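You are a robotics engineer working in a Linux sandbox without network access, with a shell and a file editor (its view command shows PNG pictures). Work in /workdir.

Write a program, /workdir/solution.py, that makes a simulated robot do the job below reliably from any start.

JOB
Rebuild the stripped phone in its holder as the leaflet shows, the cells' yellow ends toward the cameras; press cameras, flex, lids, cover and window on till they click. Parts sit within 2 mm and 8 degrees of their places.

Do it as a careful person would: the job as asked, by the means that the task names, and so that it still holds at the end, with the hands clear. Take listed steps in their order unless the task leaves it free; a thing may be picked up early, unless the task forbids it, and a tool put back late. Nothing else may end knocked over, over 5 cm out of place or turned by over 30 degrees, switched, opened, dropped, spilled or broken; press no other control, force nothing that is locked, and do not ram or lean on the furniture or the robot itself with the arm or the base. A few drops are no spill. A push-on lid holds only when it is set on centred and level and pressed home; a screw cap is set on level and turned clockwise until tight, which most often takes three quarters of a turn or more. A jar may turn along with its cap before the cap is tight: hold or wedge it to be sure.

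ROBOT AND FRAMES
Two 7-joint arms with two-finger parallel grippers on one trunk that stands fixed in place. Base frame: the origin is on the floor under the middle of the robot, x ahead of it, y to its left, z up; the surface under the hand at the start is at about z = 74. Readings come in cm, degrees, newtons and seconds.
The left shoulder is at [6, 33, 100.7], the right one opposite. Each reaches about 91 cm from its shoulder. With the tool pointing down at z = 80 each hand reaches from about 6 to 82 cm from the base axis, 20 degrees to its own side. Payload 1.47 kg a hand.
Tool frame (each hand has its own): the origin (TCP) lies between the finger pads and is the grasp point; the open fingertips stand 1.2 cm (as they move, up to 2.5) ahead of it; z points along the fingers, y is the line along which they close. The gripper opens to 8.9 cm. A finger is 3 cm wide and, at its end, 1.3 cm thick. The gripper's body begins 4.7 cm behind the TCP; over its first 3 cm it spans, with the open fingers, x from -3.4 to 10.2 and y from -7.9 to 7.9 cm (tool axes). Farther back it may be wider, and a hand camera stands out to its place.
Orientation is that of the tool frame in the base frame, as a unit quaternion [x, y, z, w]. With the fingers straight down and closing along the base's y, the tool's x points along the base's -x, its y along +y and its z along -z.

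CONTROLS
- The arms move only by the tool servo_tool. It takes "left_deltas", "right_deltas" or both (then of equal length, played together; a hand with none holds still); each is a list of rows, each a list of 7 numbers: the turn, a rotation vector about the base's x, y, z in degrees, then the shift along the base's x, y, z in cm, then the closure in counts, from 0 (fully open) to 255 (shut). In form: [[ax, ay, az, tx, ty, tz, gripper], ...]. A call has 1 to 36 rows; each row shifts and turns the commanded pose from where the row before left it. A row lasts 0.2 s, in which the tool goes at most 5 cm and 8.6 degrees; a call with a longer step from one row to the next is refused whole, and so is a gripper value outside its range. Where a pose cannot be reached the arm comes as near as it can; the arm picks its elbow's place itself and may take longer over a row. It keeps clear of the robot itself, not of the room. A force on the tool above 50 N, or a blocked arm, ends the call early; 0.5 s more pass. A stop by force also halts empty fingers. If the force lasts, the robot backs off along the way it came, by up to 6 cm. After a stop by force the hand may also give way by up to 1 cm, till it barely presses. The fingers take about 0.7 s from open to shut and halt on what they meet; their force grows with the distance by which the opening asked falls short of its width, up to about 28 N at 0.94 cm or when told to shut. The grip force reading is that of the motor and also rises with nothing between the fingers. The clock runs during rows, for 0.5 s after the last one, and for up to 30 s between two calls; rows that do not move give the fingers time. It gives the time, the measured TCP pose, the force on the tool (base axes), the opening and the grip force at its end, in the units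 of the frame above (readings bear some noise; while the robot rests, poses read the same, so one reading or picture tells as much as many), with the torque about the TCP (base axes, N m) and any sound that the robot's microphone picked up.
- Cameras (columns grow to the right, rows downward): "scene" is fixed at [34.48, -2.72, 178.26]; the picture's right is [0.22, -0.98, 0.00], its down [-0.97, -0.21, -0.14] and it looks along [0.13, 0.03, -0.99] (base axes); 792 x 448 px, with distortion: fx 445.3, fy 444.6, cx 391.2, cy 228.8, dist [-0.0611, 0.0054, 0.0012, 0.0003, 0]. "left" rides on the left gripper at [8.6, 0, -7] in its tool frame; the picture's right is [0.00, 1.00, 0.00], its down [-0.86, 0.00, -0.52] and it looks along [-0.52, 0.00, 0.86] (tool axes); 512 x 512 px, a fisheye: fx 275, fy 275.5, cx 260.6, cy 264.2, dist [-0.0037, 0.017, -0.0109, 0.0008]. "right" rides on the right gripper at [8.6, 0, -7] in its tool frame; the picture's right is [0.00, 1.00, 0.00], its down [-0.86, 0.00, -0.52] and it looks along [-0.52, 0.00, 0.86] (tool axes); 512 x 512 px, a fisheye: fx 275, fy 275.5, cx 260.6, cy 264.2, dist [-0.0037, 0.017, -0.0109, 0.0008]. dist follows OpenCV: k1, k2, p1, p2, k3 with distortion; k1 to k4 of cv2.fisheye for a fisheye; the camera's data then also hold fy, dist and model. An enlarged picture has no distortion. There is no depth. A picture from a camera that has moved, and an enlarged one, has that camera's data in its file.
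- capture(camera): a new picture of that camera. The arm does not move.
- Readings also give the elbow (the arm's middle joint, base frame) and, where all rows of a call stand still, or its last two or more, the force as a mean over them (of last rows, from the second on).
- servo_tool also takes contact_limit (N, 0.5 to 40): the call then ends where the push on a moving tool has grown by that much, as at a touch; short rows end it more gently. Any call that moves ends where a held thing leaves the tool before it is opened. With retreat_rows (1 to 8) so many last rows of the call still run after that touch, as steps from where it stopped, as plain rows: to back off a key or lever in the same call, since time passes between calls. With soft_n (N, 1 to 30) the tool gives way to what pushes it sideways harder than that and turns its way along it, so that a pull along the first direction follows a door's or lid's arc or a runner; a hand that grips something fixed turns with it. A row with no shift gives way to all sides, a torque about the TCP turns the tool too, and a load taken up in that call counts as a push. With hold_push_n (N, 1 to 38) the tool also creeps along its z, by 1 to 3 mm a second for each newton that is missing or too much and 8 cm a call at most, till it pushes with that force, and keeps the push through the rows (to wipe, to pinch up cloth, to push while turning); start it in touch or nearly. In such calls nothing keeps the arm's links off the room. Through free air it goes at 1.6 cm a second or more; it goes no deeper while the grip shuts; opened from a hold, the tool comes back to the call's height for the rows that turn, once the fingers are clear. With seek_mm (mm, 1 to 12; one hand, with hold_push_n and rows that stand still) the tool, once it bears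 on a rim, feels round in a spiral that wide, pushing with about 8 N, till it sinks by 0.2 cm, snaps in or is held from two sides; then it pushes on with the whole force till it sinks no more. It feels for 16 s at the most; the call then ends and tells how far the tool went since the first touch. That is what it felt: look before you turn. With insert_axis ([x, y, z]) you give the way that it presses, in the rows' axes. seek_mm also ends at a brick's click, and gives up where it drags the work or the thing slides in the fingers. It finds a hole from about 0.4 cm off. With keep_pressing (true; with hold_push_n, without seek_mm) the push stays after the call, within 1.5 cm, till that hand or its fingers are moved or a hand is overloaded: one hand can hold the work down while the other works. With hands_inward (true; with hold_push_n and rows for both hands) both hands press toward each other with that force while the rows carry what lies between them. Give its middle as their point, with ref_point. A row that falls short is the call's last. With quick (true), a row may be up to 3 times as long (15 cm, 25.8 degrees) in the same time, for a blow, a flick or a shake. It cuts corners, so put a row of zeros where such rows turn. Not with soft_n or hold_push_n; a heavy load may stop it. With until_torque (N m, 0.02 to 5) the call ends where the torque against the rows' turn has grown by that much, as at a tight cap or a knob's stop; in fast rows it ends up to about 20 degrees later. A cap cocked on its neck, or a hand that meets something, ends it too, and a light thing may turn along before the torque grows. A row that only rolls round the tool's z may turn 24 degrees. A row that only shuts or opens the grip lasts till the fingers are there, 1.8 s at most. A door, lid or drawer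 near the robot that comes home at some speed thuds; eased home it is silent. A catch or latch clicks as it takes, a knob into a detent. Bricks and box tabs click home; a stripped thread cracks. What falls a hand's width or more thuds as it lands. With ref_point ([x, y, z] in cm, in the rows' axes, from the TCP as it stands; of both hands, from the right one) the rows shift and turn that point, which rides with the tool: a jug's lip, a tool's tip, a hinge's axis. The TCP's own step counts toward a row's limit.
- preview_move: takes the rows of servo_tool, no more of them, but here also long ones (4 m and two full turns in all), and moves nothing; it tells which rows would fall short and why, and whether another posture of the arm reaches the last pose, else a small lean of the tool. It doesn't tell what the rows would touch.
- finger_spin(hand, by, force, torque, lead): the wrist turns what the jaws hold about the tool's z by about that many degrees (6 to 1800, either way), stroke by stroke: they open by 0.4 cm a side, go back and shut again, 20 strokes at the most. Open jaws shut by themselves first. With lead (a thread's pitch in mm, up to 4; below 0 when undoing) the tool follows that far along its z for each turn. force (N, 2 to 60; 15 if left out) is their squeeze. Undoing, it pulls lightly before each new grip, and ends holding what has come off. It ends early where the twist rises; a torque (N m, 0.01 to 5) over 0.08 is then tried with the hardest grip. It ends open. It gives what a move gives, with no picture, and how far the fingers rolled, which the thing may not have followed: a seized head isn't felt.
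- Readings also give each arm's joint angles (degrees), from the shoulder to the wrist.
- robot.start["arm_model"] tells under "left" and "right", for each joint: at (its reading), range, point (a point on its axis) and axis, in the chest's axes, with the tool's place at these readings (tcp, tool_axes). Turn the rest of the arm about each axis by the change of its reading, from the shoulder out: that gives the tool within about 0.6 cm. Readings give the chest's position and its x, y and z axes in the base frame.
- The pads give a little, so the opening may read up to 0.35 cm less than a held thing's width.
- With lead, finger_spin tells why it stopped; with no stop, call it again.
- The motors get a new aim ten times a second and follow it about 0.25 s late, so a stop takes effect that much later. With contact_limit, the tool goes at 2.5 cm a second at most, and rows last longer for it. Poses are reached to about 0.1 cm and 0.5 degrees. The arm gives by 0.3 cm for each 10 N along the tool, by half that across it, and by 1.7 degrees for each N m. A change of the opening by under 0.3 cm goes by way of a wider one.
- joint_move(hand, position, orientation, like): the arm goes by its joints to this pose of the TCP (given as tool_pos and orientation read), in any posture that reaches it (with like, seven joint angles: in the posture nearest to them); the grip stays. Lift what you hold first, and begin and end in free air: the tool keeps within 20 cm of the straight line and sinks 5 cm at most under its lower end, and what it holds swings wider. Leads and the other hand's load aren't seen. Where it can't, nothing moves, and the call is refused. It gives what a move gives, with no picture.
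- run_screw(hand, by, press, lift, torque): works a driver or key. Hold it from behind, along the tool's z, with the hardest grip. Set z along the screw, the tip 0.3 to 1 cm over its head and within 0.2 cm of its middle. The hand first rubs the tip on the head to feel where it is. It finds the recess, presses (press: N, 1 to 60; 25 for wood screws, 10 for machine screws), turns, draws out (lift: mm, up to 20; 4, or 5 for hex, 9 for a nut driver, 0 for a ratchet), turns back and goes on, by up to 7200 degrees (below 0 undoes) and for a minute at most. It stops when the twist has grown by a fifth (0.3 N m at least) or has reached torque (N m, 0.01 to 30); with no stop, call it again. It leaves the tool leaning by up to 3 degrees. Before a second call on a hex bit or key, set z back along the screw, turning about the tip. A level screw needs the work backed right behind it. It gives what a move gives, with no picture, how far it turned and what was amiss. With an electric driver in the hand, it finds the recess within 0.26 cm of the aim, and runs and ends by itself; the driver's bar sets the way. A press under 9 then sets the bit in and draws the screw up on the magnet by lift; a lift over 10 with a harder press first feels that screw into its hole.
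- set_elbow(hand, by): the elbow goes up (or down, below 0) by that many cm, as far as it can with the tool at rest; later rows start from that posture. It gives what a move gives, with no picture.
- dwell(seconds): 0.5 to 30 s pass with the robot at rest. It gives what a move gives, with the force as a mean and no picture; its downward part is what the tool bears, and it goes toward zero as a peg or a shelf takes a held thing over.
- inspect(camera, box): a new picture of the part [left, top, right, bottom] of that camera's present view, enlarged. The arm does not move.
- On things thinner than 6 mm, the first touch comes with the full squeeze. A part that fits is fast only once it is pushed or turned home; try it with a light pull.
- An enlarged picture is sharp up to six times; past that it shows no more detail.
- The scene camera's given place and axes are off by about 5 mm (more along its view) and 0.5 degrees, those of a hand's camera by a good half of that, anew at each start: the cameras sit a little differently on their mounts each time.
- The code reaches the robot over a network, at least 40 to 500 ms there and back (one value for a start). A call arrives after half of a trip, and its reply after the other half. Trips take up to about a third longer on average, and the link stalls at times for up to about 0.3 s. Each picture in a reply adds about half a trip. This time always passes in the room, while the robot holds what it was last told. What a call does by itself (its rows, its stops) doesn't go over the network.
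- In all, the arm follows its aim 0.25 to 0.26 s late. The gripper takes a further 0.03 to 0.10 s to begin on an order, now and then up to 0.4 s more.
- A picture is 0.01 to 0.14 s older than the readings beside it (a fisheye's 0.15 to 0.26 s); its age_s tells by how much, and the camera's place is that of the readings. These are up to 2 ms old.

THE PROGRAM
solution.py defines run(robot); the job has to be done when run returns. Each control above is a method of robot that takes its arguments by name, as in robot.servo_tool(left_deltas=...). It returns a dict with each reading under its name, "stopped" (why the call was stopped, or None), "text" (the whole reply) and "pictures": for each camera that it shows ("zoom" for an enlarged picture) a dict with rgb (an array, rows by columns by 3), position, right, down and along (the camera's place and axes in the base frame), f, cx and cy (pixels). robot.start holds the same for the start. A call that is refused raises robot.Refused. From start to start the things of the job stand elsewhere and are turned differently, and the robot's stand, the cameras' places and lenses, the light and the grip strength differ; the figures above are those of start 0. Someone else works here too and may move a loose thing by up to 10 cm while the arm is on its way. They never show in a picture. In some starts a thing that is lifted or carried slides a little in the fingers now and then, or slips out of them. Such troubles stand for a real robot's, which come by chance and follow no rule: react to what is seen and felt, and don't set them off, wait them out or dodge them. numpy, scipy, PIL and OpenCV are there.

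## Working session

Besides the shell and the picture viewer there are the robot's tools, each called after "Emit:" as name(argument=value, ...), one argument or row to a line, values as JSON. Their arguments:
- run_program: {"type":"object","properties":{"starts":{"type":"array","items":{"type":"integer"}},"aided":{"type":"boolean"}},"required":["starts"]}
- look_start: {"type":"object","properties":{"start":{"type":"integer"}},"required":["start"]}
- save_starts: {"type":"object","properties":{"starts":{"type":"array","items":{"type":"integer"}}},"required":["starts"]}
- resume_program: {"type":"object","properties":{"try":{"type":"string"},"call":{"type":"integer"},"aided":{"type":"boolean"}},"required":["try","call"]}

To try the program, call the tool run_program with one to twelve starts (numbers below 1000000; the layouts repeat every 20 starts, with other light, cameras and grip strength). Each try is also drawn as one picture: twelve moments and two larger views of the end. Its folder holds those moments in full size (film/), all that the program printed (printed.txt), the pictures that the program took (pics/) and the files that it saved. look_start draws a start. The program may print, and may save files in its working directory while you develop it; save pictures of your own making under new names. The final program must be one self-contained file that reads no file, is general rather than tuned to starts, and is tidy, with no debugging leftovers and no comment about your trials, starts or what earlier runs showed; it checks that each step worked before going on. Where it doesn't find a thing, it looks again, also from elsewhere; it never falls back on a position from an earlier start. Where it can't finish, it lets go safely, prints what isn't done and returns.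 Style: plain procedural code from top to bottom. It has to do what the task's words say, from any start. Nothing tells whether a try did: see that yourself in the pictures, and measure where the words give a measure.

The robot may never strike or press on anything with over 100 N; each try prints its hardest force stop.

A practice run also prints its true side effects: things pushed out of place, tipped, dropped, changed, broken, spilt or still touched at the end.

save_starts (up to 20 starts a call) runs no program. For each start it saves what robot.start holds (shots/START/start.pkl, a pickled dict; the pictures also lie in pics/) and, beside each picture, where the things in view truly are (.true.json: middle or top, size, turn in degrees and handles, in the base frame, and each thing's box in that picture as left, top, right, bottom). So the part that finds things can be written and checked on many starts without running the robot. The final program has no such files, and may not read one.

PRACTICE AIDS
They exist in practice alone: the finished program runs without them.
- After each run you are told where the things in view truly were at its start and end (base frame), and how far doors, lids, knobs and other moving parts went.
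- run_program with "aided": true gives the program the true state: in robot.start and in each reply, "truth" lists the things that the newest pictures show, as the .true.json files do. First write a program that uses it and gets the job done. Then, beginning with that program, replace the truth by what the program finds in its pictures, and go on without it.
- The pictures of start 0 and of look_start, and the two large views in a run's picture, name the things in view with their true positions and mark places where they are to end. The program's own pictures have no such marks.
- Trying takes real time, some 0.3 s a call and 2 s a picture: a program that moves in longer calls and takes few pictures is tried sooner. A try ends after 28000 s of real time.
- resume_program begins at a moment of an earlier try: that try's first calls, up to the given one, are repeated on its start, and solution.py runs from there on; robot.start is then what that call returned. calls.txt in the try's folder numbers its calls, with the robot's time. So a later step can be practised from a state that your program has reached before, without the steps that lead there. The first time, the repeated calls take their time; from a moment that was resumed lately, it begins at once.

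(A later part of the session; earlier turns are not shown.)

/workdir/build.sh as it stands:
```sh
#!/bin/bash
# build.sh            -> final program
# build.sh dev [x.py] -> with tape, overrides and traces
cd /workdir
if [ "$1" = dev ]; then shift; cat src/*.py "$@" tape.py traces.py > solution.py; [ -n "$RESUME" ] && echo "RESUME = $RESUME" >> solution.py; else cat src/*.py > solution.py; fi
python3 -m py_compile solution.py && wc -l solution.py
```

```bash
cd /workdir && cat exp6.py; cat traces.py; cat summ.py; cat ex9.py
```

```text
# roll chosen parts over once, then let the program's own logic right them again
SETS = [["cell", "flex", "usb board"], ["main board", "window", "earpiece"], ["flex", "motor", "speaker lid"], ["usb board", "front camera", "cell"], ["window", "cover", "main board"]]
def run(robot):
    hands = [new_hand(robot.start, name) for name in ("right", "left")]
    job = dict(robot=robot, hands=hands, busy=None, holder=None, filled=[], loose=[], lost=set(), failed=[], clicks=0)
    prepare(job)
    spread_out(job)
    for part in SETS[int(abs(robot.start['left_joint angles'][0]) * 10 + abs(robot.start['left_joint angles'][1]) * 10) % 5]:
        seat = next(s for s in SEATS if SEATS[s][0] == part)
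        say('PART', part)
        turned = False
        for step in range(12):
            things = [t for t in believed(job) if part_of(t) == part and t['name'] != part]
            thing = things[0] if things and look_closely(job, things[0]) else locate(job, seat)
            if thing is None: say('LOST', part); break
            if thing['name'] != part: turned = True
            elif turned: say('RIGHTED', part); break
            elif step > 3: say('UNTURNED', part); break
            roll_over(job, thing)
    withdraw(job)
def TH(t): return '%s %.2f %s' % (t['name'], t['score'], middle_of(t)[:2].round(1))
def PL(r): return r and '%s take %d put %s off %.2f w %.1f room %.2f/%.2f depth %.2f gap %.2f lean %d slant %.0f' % (r['hand']['name'], r['take']['yaw'], r.get('put', {}).get('yaw'), r['take']['offset'], r['take']['width'], r['take']['room'], r.get('put', {}).get('room', 0), r['depth'], r.get('gap', 0), r['take']['lean'], np.degrees(r['take']['slant']))
LONG = {'cell':'battery cell','motor':'vibration motor','flex':'flex bridge','copper lid':'copper shield lid','cover':'teal back cover','window':'camera window'}
def TR(part):
    T = [t for t in _T.last.get('truth', []) if part in t['name'] or LONG.get(part) == t['name']]
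    return ' '.join('TRUE %s top %.2f y%d t%d' % (t['centre'], t['foot_top_z'][1] if 'foot_top_z' in t else 0, t.get('yaw', 0) + 90, t.get('tilt', 0)) for t in T)
_FITS = []
def _keep(name):
    f = globals()[name]
    def g(job, view, name_, *a):
        r = f(job, view, name_, *a); w = name_[len(PART_OF[name_]):].split()
        _FITS.append('%s%s %.2f z%.1f t%.0f' % ('' if name == 'lying_flat' else '2', w[-1] if w else 'up', r[1], r[0][2, 3] - 74, tilt_of(r[0]))); return r
    globals()[name] = g
_keep('lying_flat'); _keep('lying_anyhow')
def _fits():
    s = ', '.join(_FITS); _FITS.clear(); return s
trace('calibrate', lambda r, job, hand: '%s %s %s | %s' % (hand['name'], (hand['mount'] - CAMERA)[:3, 3], turn_of(hand['mount'] @ inverse(CAMERA)), [P(p) for p in r]))
trace('survey', lambda r, job: 'holder %s ' % P(job['holder']) + '; '.join(TH(t) for t in believed(job)))
trace('glance', lambda r, job, hand, pose: P(pose))
trace('measure', lambda r, job, hand, thing: '%s %s %s %s | %s %s' % (r, thing['name'], P(thing['pose']), 'flat' if thing.get('flat') else 'raised', _fits(), TR(part_of(thing))))
trace('take', lambda r, job, thing, plan: '%s %s => %s w %.2f' % (thing['name'], PL(plan), P(r), _T.last[plan['hand']['name'] + '_width']) + ('' if r is None else ' depth %.2f' % (r[2, 3] + MODELS[thing['name']]['height'] + tip_drop(plan['take']['width']))))
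trace('lay_down', lambda r, job, hand, thing, held, *a: '%s %s' % (thing['name'], P(hand['aim'])))
trace('look_for', lambda r, job, part, point: '%s %s: %s %s' % (part, point, '; '.join(TH(t) + ' z%.1f' % (t['pose'][2, 3] - 74) for t in [t for t in job['loose'] if part_of(t) == part][:3]), TR(part)))
trace('roll_over', lambda r, job, thing: TH(thing))
trace('sight_held', lambda r, job, hand, name, held: '%s slid %.2f %.2f' % (P(shifted(r[0], -min((np.array(v[1]) for v in SEATS.values() if v[0] == name), key=lambda p: np.linalg.norm(p - r[0][:3, 3])))), r[1], r[2]))
trace('sight_seated', lambda r, job, hand, seat: '%s %s %.2f' % (seat, P(r[0]), r[1]))
trace('press', lambda r, job, spot, solids, force, drag=None: '%s %d drag %s clicks %d' % ((spot - job['holder'])[:2, 3], force, drag, job['clicks']))
trace('settle', lambda r, job, seat, clicks: 'SETTLED %s %s' % (seat, r))
trace('slide_clear', lambda r, job, thing: TH(thing))
import sys,glob,re
for d in sorted(glob.glob('runs/%s_start*'%sys.argv[1]),key=lambda d:int(d.split('start')[1])):
    try: T=open(d+'/trace.txt').read().split('\n')
    except Exception: print(d,'no trace'); continue
    ok=sum('SETTLED' in l and 'True' in l for l in T)
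    ev=[]
    for l in T:
        n=l.split()[0] if l.strip() else ''
        if 'SETTLED' in l and 'False' in l: ev.append(n+' UNSETTLED '+' '.join(l.split()[3:-1]))
        elif 'left the tool' in l: ev.append(n+' slip')
        elif ' take ' in l and '=> None' in l: ev.append(n+' takefail '+l.split()[2])
        elif 'lay_down' in l: ev.append(n+' aside '+l.split()[2])
        elif re.search(r'drag \[',l): ev.append(n+' drag '+l.split()[2])
        elif 'REFUSED' in l: ev.append('refused')
        elif 'leant' in l or 'hardest' in l or 'above' in l or 'blocked' in l: ev.append(l.strip()[:110])
        elif 'Traceback' in l: ev.append('TRACEBACK')
        elif ' look_for ' in l: ev.append(n+' search '+l.split()[2])
        elif 'roll_over' in l or 'shove' in l: ev.append(n+' roll '+' '.join(re.match(r'\S+ \S+ ([a-z ]+)',l)[1].split()))
    print(d[5:],'ok',ok,T[-2],'|',open(d+'/printed.txt').read()[:90].replace('\n',' ') if ok<15 else '','; '.join(ev)[:700])
import sys,re
for d in sys.argv[1:]:
    print('==',d)
    for l in open('runs/'+d+'/trace.txt'):
        l=l.rstrip()
        if ' glance ' in l or 'calibrate' in l or ' survey ' in l or 'sight_held' in l or ' press ' in l: continue
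        if ' take ' in l:
            m=re.match(r'(\S+) take (.*?) (left|right) take.*lean (-?\d+) slant (\d+) => (None|.*?) w (\S+)',l); print(m[1],'take',m[3],'lean',m[4],'FAIL' if m[6]=='None' else 'ok','w',m[7]); continue
        if ' roll_over ' in l: continue
        if ' lay_down ' in l: print(l.split()[0],'laid'); continue
        l=re.sub(r'\s+',' ',l).replace('[ ','[').replace(' ]',']').replace('measure True ','M ').replace('measure False','M NO')
        # keep only the nearest truth
        if 'TRUE' in l:
            head,*T=l.split(' TRUE '); m=re.search(r'\[(\S+) (\S+)',head); x,y=float(m[1]),float(m[2].rstrip(']'))
            T.sort(key=lambda t:(float(t[1:].split(',')[0])-x)**2+(float(t.split(',')[1])-y)**2); l=head+' T'+T[0].replace(',','')
        if ', 2up' in l: l=l[:l.index('|')+1]+l[l.index(', 2up')+1:]
        print(l[:230])
```

```bash
cd /workdir && cp -r src tmp/src_025 && ./build.sh dev
```

```text
1978 solution.py
```

Emit:
run_program(
  starts=[42,46,50,51,53,64,76,78,79],
  aided=true,
)

```text
start 42: the program ran to its end; ended at 1311 s after 676 calls; force stops 0; side effects: none; picture: runs/026_start42/film.png
truly, at the start (base frame, cm): battery cell middle [32.6, -5.9, 74.3], turned 158.0 degrees; battery cell middle [54.2, 9.7, 74.3], turned 156.0 degrees; earpiece middle [42.7, -19.9, 74.3], turned -108.0 degrees; main board middle [36.5, 8.0, 74.3], turned 42.0 degrees; usb board middle [49.4, -19.2, 74.3], turned -86.0 degrees; loudspeaker middle [39.1, -19.8, 74.3], turned 69.0 degrees; vibration motor middle [54.7, -5.8, 74.3], turned 47.0 degrees; front camera middle [58.3, -23.0, 74.3], turned -33.0 degrees; wide camera middle [36.9, 3.2, 74.4], turned 42.0 degrees; zoom camera middle [61.4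, 12.6, 74.4], turned 102.0 degrees; flex bridge middle [33.8, -34.6, 74.3], turned -29.0 degrees; speaker lid middle [58.9, -16.9, 75.3], turned 64.0 degrees; teal back cover middle [47.1, -33.1, 74.8], turned 80.0 degrees; camera window middle [45.8, -35.0, 74.2], turned -162.0 degrees; thumb nut middle [58.0, 27.7, 74.8], turned 90.0 degrees; end guide middle [44.2, 32.5, 75.1], turned -88.0 degrees
truly, at the end (base frame, cm): battery cell middle [42.6, -11.3, 76.9], turned -90.0 degrees; battery cell middle [42.6, -8.6, 76.9], turned -90.0 degrees; earpiece middle [49.1, -10.2, 76.9], turned -89.0 degrees; main board middle [47.0, -10.9, 76.9], turned -90.0 degrees; usb board middle [38.5, -9.8, 76.9], turned -90.0 degrees; loudspeaker middle [38.5, -11.9, 76.9], turned 90.0 degrees; vibration motor middle [38.3, -8.0, 76.9], turned 78.0 degrees; front camera middle [49.1, -12.0, 76.9], turned 0.0 degrees; wide camera middle [48.8, -8.2, 77.0], turned -90.0 degrees; zoom camera middle [47.1, -8.2, 77.0], turned -2.0 degrees; flex bridge middle [42.5, -10.0, 77.1], turned -90.0 degrees; speaker lid middle [38.5, -11.9, 77.1], turned 90.0 degrees; teal back cover middle [43.5, -10.0, 77.1], turned -90.0 degrees; camera window middle [48.0, -8.2, 77.6], turned -90.0 degrees; laminating mould middle [38.0, 52.5, 76.6], turned -90.0 degrees; bare display middle [56.3, 60.5, 75.2], turned -88.0 degrees
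cpu 106 calls 676 t 1310

start 46: the program ran to its end; ended at 1278 s after 782 calls; force stops 0; side effects: none; picture: runs/026_start46/film.png
truly, at the start (base frame, cm): battery cell middle [41.3, 19.5, 74.3], turned 40.0 degrees; battery cell middle [52.9, 5.0, 74.3], turned 4.0 degrees; earpiece middle [47.9, 7.9, 74.3], turned -76.0 degrees; main board middle [48.8, 13.5, 74.3], turned 176.0 degrees; usb board middle [41.9, -22.5, 74.3], turned 170.0 degrees; loudspeaker middle [51.9, -24.1, 74.3], turned -114.0 degrees; vibration motor middle [64.5, -14.8, 74.3], turned -37.0 degrees; front camera middle [46.5, 3.1, 74.3], turned -178.0 degrees; wide camera middle [36.9, -0.1, 74.4], turned -124.0 degrees; zoom camera middle [51.2, 17.0, 74.4], turned 177.0 degrees; flex bridge middle [58.9, -26.9, 74.3], turned 114.0 degrees; copper shield lid middle [50.7, 25.7, 74.2], turned -58.0 degrees; speaker lid middle [52.1, -7.6, 74.8], turned 178.0 degrees; teal back cover middle [38.6, -35.3, 74.5], turned -39.0 degrees; camera window middle [62.7, 7.4, 74.2], turned -59.0 degrees; end guide middle [44.2, 32.5, 75.1], turned -88.0 degrees
truly, at the end (base frame, cm): battery cell middle [42.6, -11.4, 76.9], turned -90.0 degrees; battery cell middle [42.6, -8.6, 76.9], turned -90.0 degrees; earpiece middle [49.1, -10.2, 76.9], turned -91.0 degrees; main board middle [47.0, -10.9, 76.9], turned -90.0 degrees; usb board middle [38.5, -9.8, 76.9], turned -90.0 degrees; loudspeaker middle [38.4, -11.8, 76.9], turned -91.0 degrees; wide camera middle [48.8, -8.2, 77.0], turned 0.0 degrees; zoom camera middle [47.1, -8.2, 77.0], turned 90.0 degrees; flex bridge middle [42.5, -10.0, 77.1], turned -90.0 degrees; copper shield lid middle [47.2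, -11.2, 77.1], turned 90.0 degrees; speaker lid middle [38.4, -11.8, 77.1], turned -90.0 degrees; teal back cover middle [43.5, -10.0, 77.1], turned -90.0 degrees; camera window middle [48.0, -8.2, 77.6], turned -90.0 degrees; laminating mould middle [38.0, 52.5, 76.6], turned -90.0 degrees; bare display middle [56.3, 60.5, 75.2], turned -88.0 degrees; cover glass middle [56.3, 51.5, 75.2], turned -92.0 degrees
cpu 155 calls 782 t 1278

start 50: the program ran to its end; ended at 1117 s after 593 calls; force stops 0; side effects: none; picture: runs/026_start50/film.png
truly, at the start (base frame, cm): battery cell middle [35.1, -21.8, 74.3], turned -180.0 degrees; battery cell middle [37.7, 11.1, 74.3], turned 112.0 degrees; earpiece middle [37.4, 20.8, 74.3], turned 18.0 degrees; main board middle [55.4, 19.5, 74.3], turned -39.0 degrees; usb board middle [32.4, -15.3, 74.3], turned 135.0 degrees; loudspeaker middle [31.4, 3.7, 74.3], turned -88.0 degrees; vibration motor middle [46.5, 17.4, 74.3], turned -50.0 degrees; front camera middle [32.5, -5.1, 74.3], turned 46.0 degrees; wide camera middle [42.0, 1.6, 74.4], turned -99.0 degrees; zoom camera middle [43.1, 7.3, 74.4], turned -9.0 degrees; flex bridge middle [49.9, -17.0, 74.9], turned -174.0 degrees; copper shield lid middle [29.8, -20.3, 74.2], turned -106.0 degrees; speaker lid middle [50.1, -18.6, 74.2], turned -12.0 degrees; teal back cover middle [47.8, -30.0, 74.5], turned -132.0 degrees; camera window middle [57.9, -37.4, 74.2], turned 164.0 degrees; thumb nut middle [58.0, 27.7, 74.8], turned 90.0 degrees
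truly, at the end (base frame, cm): battery cell middle [42.6, -11.4, 76.9], turned -90.0 degrees; battery cell middle [42.6, -8.6, 76.9], turned -90.0 degrees; earpiece middle [49.1, -10.2, 76.9], turned 90.0 degrees; main board middle [47.0, -10.9, 76.9], turned -90.0 degrees; usb board middle [38.5, -9.8, 76.9], turned -90.0 degrees; loudspeaker middle [38.5, -11.8, 76.9], turned -90.0 degrees; vibration motor middle [38.3, -8.0, 76.9], turned -34.0 degrees; front camera middle [49.1, -12.0, 76.9], turned 90.0 degrees; wide camera middle [48.8, -8.2, 77.0], turned 90.0 degrees; zoom camera middle [47.1, -8.2, 77.0], turned -179.0 degrees; flex bridge middle [42.5, -10.0, 77.1], turned 90.0 degrees; copper shield lid middle [47.2, -11.2, 77.1], turned -90.0 degrees; speaker lid middle [38.5, -11.8, 77.1], turned 90.0 degrees; teal back cover middle [43.5, -10.0, 77.1], turned -90.0 degrees; camera window middle [47.9, -8.1, 77.6], turned 90.0 degrees; laminating mould middle [38.0, 52.5, 76.6], turned -90.0 degrees
cpu 81 calls 593 t 1117

start 51: the program ran to its end; ended at 1060 s after 650 calls; force stops 0; side effects: none; picture: runs/026_start51/film.png
truly, at the start (base frame, cm): battery cell middle [24.1, -11.7, 74.3], turned 170.0 degrees; battery cell middle [48.4, 6.6, 74.3], turned 92.0 degrees; earpiece middle [62.2, -1.6, 74.3], turned 135.0 degrees; main board middle [33.8, 4.1, 74.3], turned -10.0 degrees; usb board middle [40.7, 7.6, 74.3], turned -102.0 degrees; loudspeaker middle [45.1, -17.7, 74.3], turned -37.0 degrees; wide camera middle [26.0, -3.3, 74.4], turned -79.0 degrees; zoom camera middle [36.6, 16.3, 74.4], turned -98.0 degrees; flex bridge middle [33.5, -19.2, 74.3], turned -173.0 degrees; copper shield lid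 middle [45.2, -10.6, 74.9], turned -83.0 degrees; speaker lid middle [50.5, -19.3, 74.2], turned 158.0 degrees; teal back cover middle [32.2, -32.3, 74.5], turned -17.0 degrees; camera window middle [41.3, 21.8, 74.2], turned -137.0 degrees; thumb nut middle [53.0, 32.7, 74.8], turned 90.0 degrees; end guide middle [39.2, 37.5, 75.1], turned -88.0 degrees; end guide middle [45.4, 37.5, 75.1], turned -92.0 degrees
truly, at the end (base frame, cm): battery cell middle [37.6, -6.4, 76.9], turned -90.0 degrees; battery cell middle [37.5, -3.6, 76.9], turned -90.0 degrees; main board middle [42.0, -5.9, 76.9], turned -90.0 degrees; usb board middle [33.5, -4.8, 76.9], turned -90.0 degrees; loudspeaker middle [33.5, -6.8, 76.9], turned -90.0 degrees; wide camera middle [43.7, -3.2, 77.0], turned 90.0 degrees; zoom camera middle [42.1, -3.2, 77.0], turned -180.0 degrees; flex bridge middle [37.5, -5.0, 77.1], turned 90.0 degrees; copper shield lid middle [42.2, -6.2, 77.1], turned -90.0 degrees; speaker lid middle [33.5, -6.8, 77.1], turned -90.0 degrees; teal back cover middle [38.5, -5.0, 77.1], turned -90.0 degrees; camera window middle [42.9, -3.2, 77.6], turned -90.0 degrees; laminating mould middle [33.0, 57.5, 76.6], turned -90.0 degrees; cover glass middle [51.3, 56.5, 75.2], turned -92.0 degrees; bare display middle [51.3, 65.5, 75.2], turned -88.0 degrees; end guide middle [33.0, 37.5, 75.1], turned -94.0 degrees
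cpu 82 calls 650 t 1060

start 53: the program ran to its end; ended at 977 s after 572 calls; force stops 0; side effects: none; picture: runs/026_start53/film.png
truly, at the start (base frame, cm): battery cell middle [26.7, 25.4, 74.3], turned -85.0 degrees; battery cell middle [24.5, 2.1, 74.3], turned 52.0 degrees; earpiece middle [51.7, 5.4, 74.3], turned 105.0 degrees; main board middle [35.6, -18.4, 74.3], turned 22.0 degrees; usb board middle [34.9, 13.3, 74.6], turned -9.0 degrees; loudspeaker middle [39.1, 7.4, 74.3], turned 134.0 degrees; vibration motor middle [47.9, 4.7, 74.3], turned -117.0 degrees; front camera middle [43.9, 21.9, 74.3], turned 97.0 degrees; wide camera middle [39.4, 25.6, 74.4], turned -135.0 degrees; zoom camera middle [43.4, 3.3, 74.4], turned -31.0 degrees; flex bridge middle [50.4, 11.8, 74.3], turned -25.0 degrees; copper shield lid middle [60.2, 2.3, 74.2], turned -159.0 degrees; speaker lid middle [33.2, 12.8, 74.2], turned 81.0 degrees; teal back cover middle [49.8, -28.7, 74.5], turned 15.0 degrees; camera window middle [45.0, 17.2, 74.2], turned -160.0 degrees; parts rest middle [53.5, -5.0, 74.5], turned -90.0 degrees
truly, at the end (base frame, cm): battery cell middle [37.6, -6.4, 76.9], turned -90.0 degrees; battery cell middle [37.5, -3.6, 76.9], turned -90.0 degrees; earpiece middle [44.1, -5.2, 76.9], turned 89.0 degrees; main board middle [42.0, -5.9, 76.9], turned -90.0 degrees; usb board middle [33.5, -4.8, 76.9], turned -90.0 degrees; loudspeaker middle [33.5, -6.8, 76.9], turned 90.0 degrees; vibration motor middle [33.3, -3.0, 76.9], turned -87.0 degrees; wide camera middle [43.8, -3.2, 77.0], turned 90.0 degrees; zoom camera middle [42.1, -3.2, 77.0], turned -178.0 degrees; flex bridge middle [37.5, -5.0, 77.1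], turned 90.0 degrees; copper shield lid middle [42.2, -6.2, 77.1], turned -91.0 degrees; speaker lid middle [33.5, -6.8, 77.1], turned 90.0 degrees; teal back cover middle [38.5, -5.0, 77.1], turned -90.0 degrees; camera window middle [42.9, -3.2, 77.6], turned -90.0 degrees; laminating mould middle [33.0, 57.5, 76.6], turned -90.0 degrees; cover glass middle [51.3, 56.5, 75.2], turned -92.0 degrees
cpu 79 calls 572 t 977

start 64: the program ran to its end; ended at 987 s after 628 calls; force stops 0; side effects: none; picture: runs/026_start64/film.png
truly, at the start (base frame, cm): battery cell middle [38.7, 11.7, 74.3], turned -6.0 degrees; battery cell middle [46.5, 11.7, 74.3], turned 147.0 degrees; earpiece middle [39.6, -13.8, 74.3], turned -166.0 degrees; main board middle [46.5, -17.7, 74.3], turned -167.0 degrees; usb board middle [25.1, -13.9, 74.3], turned 101.0 degrees; loudspeaker middle [24.7, -2.4, 74.3], turned 93.0 degrees; vibration motor middle [32.6, -20.4, 74.3], turned 69.0 degrees; front camera middle [33.9, 6.5, 74.3], turned -25.0 degrees; wide camera middle [25.3, 7.4, 74.4], turned -5.0 degrees; zoom camera middle [54.1, 17.7, 74.4], turned 175.0 degrees; flex bridge middle [58.1, -16.8, 74.3], turned 84.0 degrees; copper shield lid middle [35.2, 17.3, 74.2], turned -10.0 degrees; speaker lid middle [51.9, -21.0, 74.2], turned -81.0 degrees; teal back cover middle [32.2, -32.3, 74.5], turned 120.0 degrees; camera window middle [34.3, -16.0, 74.2], turned 25.0 degrees; parts rest middle [53.5, -5.0, 74.5], turned -90.0 degrees
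truly, at the end (base frame, cm): battery cell middle [37.6, -6.4, 76.9], turned -91.0 degrees; battery cell middle [37.6, -3.6, 76.9], turned -90.0 degrees; earpiece middle [44.1, -5.2, 76.9], turned 91.0 degrees; main board middle [42.0, -5.9, 76.9], turned -90.0 degrees; usb board middle [33.5, -4.8, 76.9], turned -90.0 degrees; loudspeaker middle [33.5, -6.9, 76.9], turned 90.0 degrees; vibration motor middle [33.3, -3.0, 76.9], turned 115.0 degrees; front camera middle [44.1, -7.1, 76.9], turned -179.0 degrees; wide camera middle [43.7, -3.2, 77.0], turned -93.0 degrees; zoom camera middle [42.0, -3.2, 77.0], turned 90.0 degrees; flex bridge middle [37.5, -5.0, 77.1], turned -90.0 degrees; copper shield lid middle [42.2, -6.2, 77.1], turned 90.0 degrees; speaker lid middle [33.5, -6.9, 77.1], turned -90.0 degrees; teal back cover middle [38.5, -5.0, 77.2], turned -90.0 degrees; camera window middle [42.9, -3.2, 77.8], turned 90.0 degrees; laminating mould middle [33.0, 57.5, 76.6], turned -90.0 degrees
cpu 96 calls 628 t 986

start 76: the program ran to its end; ended at 985 s after 650 calls; force stops 0; side effects: none; picture: runs/026_start76/film.png
truly, at the start (base frame, cm): battery cell middle [35.8, -14.4, 74.3], turned -95.0 degrees; battery cell middle [25.3, 9.9, 74.3], turned -10.0 degrees; earpiece middle [22.8, 4.5, 74.3], turned 143.0 degrees; main board middle [39.9, 15.8, 74.3], turned -114.0 degrees; usb board middle [41.1, 10.4, 74.3], turned 34.0 degrees; loudspeaker middle [50.7, -15.4, 74.3], turned -88.0 degrees; vibration motor middle [59.3, 11.1, 74.3], turned -116.0 degrees; front camera middle [31.4, 20.0, 74.3], turned 20.0 degrees; wide camera middle [39.7, 26.3, 74.4], turned 23.0 degrees; zoom camera middle [46.0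, 22.2, 74.4], turned -141.0 degrees; flex bridge middle [43.7, -19.7, 74.3], turned 175.0 degrees; copper shield lid middle [26.6, 4.0, 74.2], turned -177.0 degrees; speaker lid middle [31.7, 4.2, 75.4], turned 35.0 degrees; teal back cover middle [34.3, -24.0, 74.5], turned 50.0 degrees; camera window middle [49.9, 15.6, 74.2], turned -127.0 degrees; parts rest middle [53.5, 0.0, 74.5], turned -90.0 degrees
truly, at the end (base frame, cm): battery cell middle [37.5, 1.4, 76.9], turned -90.0 degrees; battery cell middle [37.6, -1.4, 76.9], turned -90.0 degrees; earpiece middle [44.1, -0.2, 76.9], turned 89.0 degrees; main board middle [42.0, -0.9, 76.9], turned -90.0 degrees; usb board middle [33.5, 0.2, 76.9], turned -90.0 degrees; loudspeaker middle [33.5, -1.8, 76.9], turned -90.0 degrees; front camera middle [44.0, -2.1, 76.9], turned 90.0 degrees; wide camera middle [43.7, 1.8, 77.0], turned 179.0 degrees; zoom camera middle [42.1, 1.8, 77.0], turned -90.0 degrees; flex bridge middle [37.5, 0.0, 77.1], turned 90.0 degrees; copper shield lid middle [42.2, -1.2, 77.1], turned -91.0 degrees; speaker lid middle [33.5, -1.8, 77.1], turned 90.0 degrees; teal back cover middle [38.5, 0.0, 77.1], turned -90.0 degrees; camera window middle [42.9, 1.8, 77.6], turned -90.0 degrees; laminating mould middle [33.0, 62.5, 76.6], turned -90.0 degrees; end guide middle [33.0, 42.5, 75.1], turned -94.0 degrees
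cpu 87 calls 650 t 985

start 78: the program ran to its end; ended at 943 s after 686 calls; force stops 0; side effects: none; picture: runs/026_start78/film.png
truly, at the start (base frame, cm): battery cell middle [61.4, 4.7, 74.3], turned 36.0 degrees; battery cell middle [24.0, -7.0, 74.3], turned 167.0 degrees; earpiece middle [28.2, 7.9, 74.3], turned -8.0 degrees; main board middle [54.0, 12.7, 74.3], turned -97.0 degrees; usb board middle [43.9, -15.7, 74.3], turned -19.0 degrees; loudspeaker middle [44.1, -28.4, 74.3], turned 81.0 degrees; vibration motor middle [25.7, -14.6, 74.3], turned -165.0 degrees; front camera middle [40.1, 20.4, 74.3], turned -127.0 degrees; wide camera middle [50.9, -18.0, 74.4], turned -167.0 degrees; zoom camera middle [32.4, 2.9, 74.4], turned 28.0 degrees; flex bridge middle [61.1, -17.7, 74.3], turned 55.0 degrees; copper shield lid middle [40.0, 6.2, 74.2], turned -15.0 degrees; speaker lid middle [30.7, -13.2, 74.2], turned -141.0 degrees; teal back cover middle [29.7, -26.0, 74.5], turned 62.0 degrees; camera window middle [47.6, -9.3, 74.9], turned -119.0 degrees; thumb nut middle [53.0, 32.7, 74.8], turned 90.0 degrees
truly, at the end (base frame, cm): battery cell middle [37.5, -3.6, 76.9], turned -90.0 degrees; battery cell middle [37.6, -6.4, 76.9], turned -90.0 degrees; earpiece middle [44.1, -5.2, 76.9], turned 90.0 degrees; main board middle [42.0, -6.0, 76.9], turned -90.0 degrees; usb board middle [33.5, -4.8, 76.9], turned -90.0 degrees; loudspeaker middle [33.5, -6.8, 76.9], turned 90.0 degrees; vibration motor middle [33.3, -3.0, 76.9], turned 147.0 degrees; front camera middle [44.1, -7.1, 76.9], turned -89.0 degrees; wide camera middle [43.7, -3.2, 77.0], turned 0.0 degrees; zoom camera middle [42.1, -3.2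, 77.0], turned 1.0 degrees; flex bridge middle [37.5, -5.0, 77.1], turned -90.0 degrees; copper shield lid middle [42.2, -6.3, 77.1], turned -90.0 degrees; speaker lid middle [33.5, -6.8, 77.1], turned -89.0 degrees; teal back cover middle [38.5, -5.0, 77.1], turned -90.0 degrees; camera window middle [43.0, -3.2, 77.6], turned -90.0 degrees; laminating mould middle [33.0, 57.5, 76.6], turned -90.0 degrees
cpu 91 calls 686 t 943

start 79: the program ran to its end; ended at 1116 s after 715 calls; force stops 0; side effects: none; picture: runs/026_start79/film.png
truly, at the start (base frame, cm): battery cell middle [24.2, 0.8, 74.3], turned -164.0 degrees; battery cell middle [37.8, 10.4, 74.3], turned -74.0 degrees; earpiece middle [45.8, 16.6, 74.3], turned 43.0 degrees; main board middle [28.8, 16.2, 74.3], turned 164.0 degrees; usb board middle [41.0, -17.1, 74.3], turned -108.0 degrees; loudspeaker middle [48.1, 7.2, 74.3], turned 22.0 degrees; vibration motor middle [47.4, -11.6, 74.3], turned 62.0 degrees; front camera middle [28.2, 8.8, 74.3], turned -159.0 degrees; wide camera middle [29.8, -16.7, 74.4], turned -103.0 degrees; zoom camera middle [62.5, -2.8, 74.4], turned 134.0 degrees; flex bridge middle [43.3, -24.0, 74.3], turned -30.0 degrees; copper shield lid middle [38.6, -9.5, 75.4], turned 159.0 degrees; speaker lid middle [24.4, 4.5, 74.5], turned -110.0 degrees; teal back cover middle [40.5, -37.8, 74.5], turned 80.0 degrees; camera window middle [36.1, 1.2, 74.9], turned -46.0 degrees; thumb nut middle [53.0, 32.7, 74.8], turned 90.0 degrees
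truly, at the end (base frame, cm): battery cell middle [37.5, -3.6, 76.9], turned -90.0 degrees; battery cell middle [37.6, -6.3, 76.9], turned -90.0 degrees; earpiece middle [44.1, -5.2, 76.9], turned -90.0 degrees; main board middle [42.0, -5.9, 76.9], turned -90.0 degrees; usb board middle [33.5, -4.9, 76.9], turned -90.0 degrees; loudspeaker middle [33.4, -6.9, 76.9], turned 90.0 degrees; vibration motor middle [33.3, -3.0, 76.9], turned 83.0 degrees; front camera middle [44.1, -7.0, 76.9], turned 0.0 degrees; wide camera middle [43.8, -3.2, 77.0], turned 180.0 degrees; zoom camera middle [42.1, -3.2, 77.0], turned 90.0 degrees; flex bridge middle [37.5, -5.0, 77.1], turned -90.0 degrees; copper shield lid middle [42.2, -6.2, 77.1], turned 90.0 degrees; speaker lid middle [33.4, -6.9, 77.1], turned -90.0 degrees; teal back cover middle [38.5, -5.0, 77.1], turned -90.0 degrees; camera window middle [43.0, -3.2, 77.6], turned -90.0 degrees; laminating mould middle [33.0, 57.5, 76.6], turned -90.0 degrees
cpu 111 calls 715 t 1116
```

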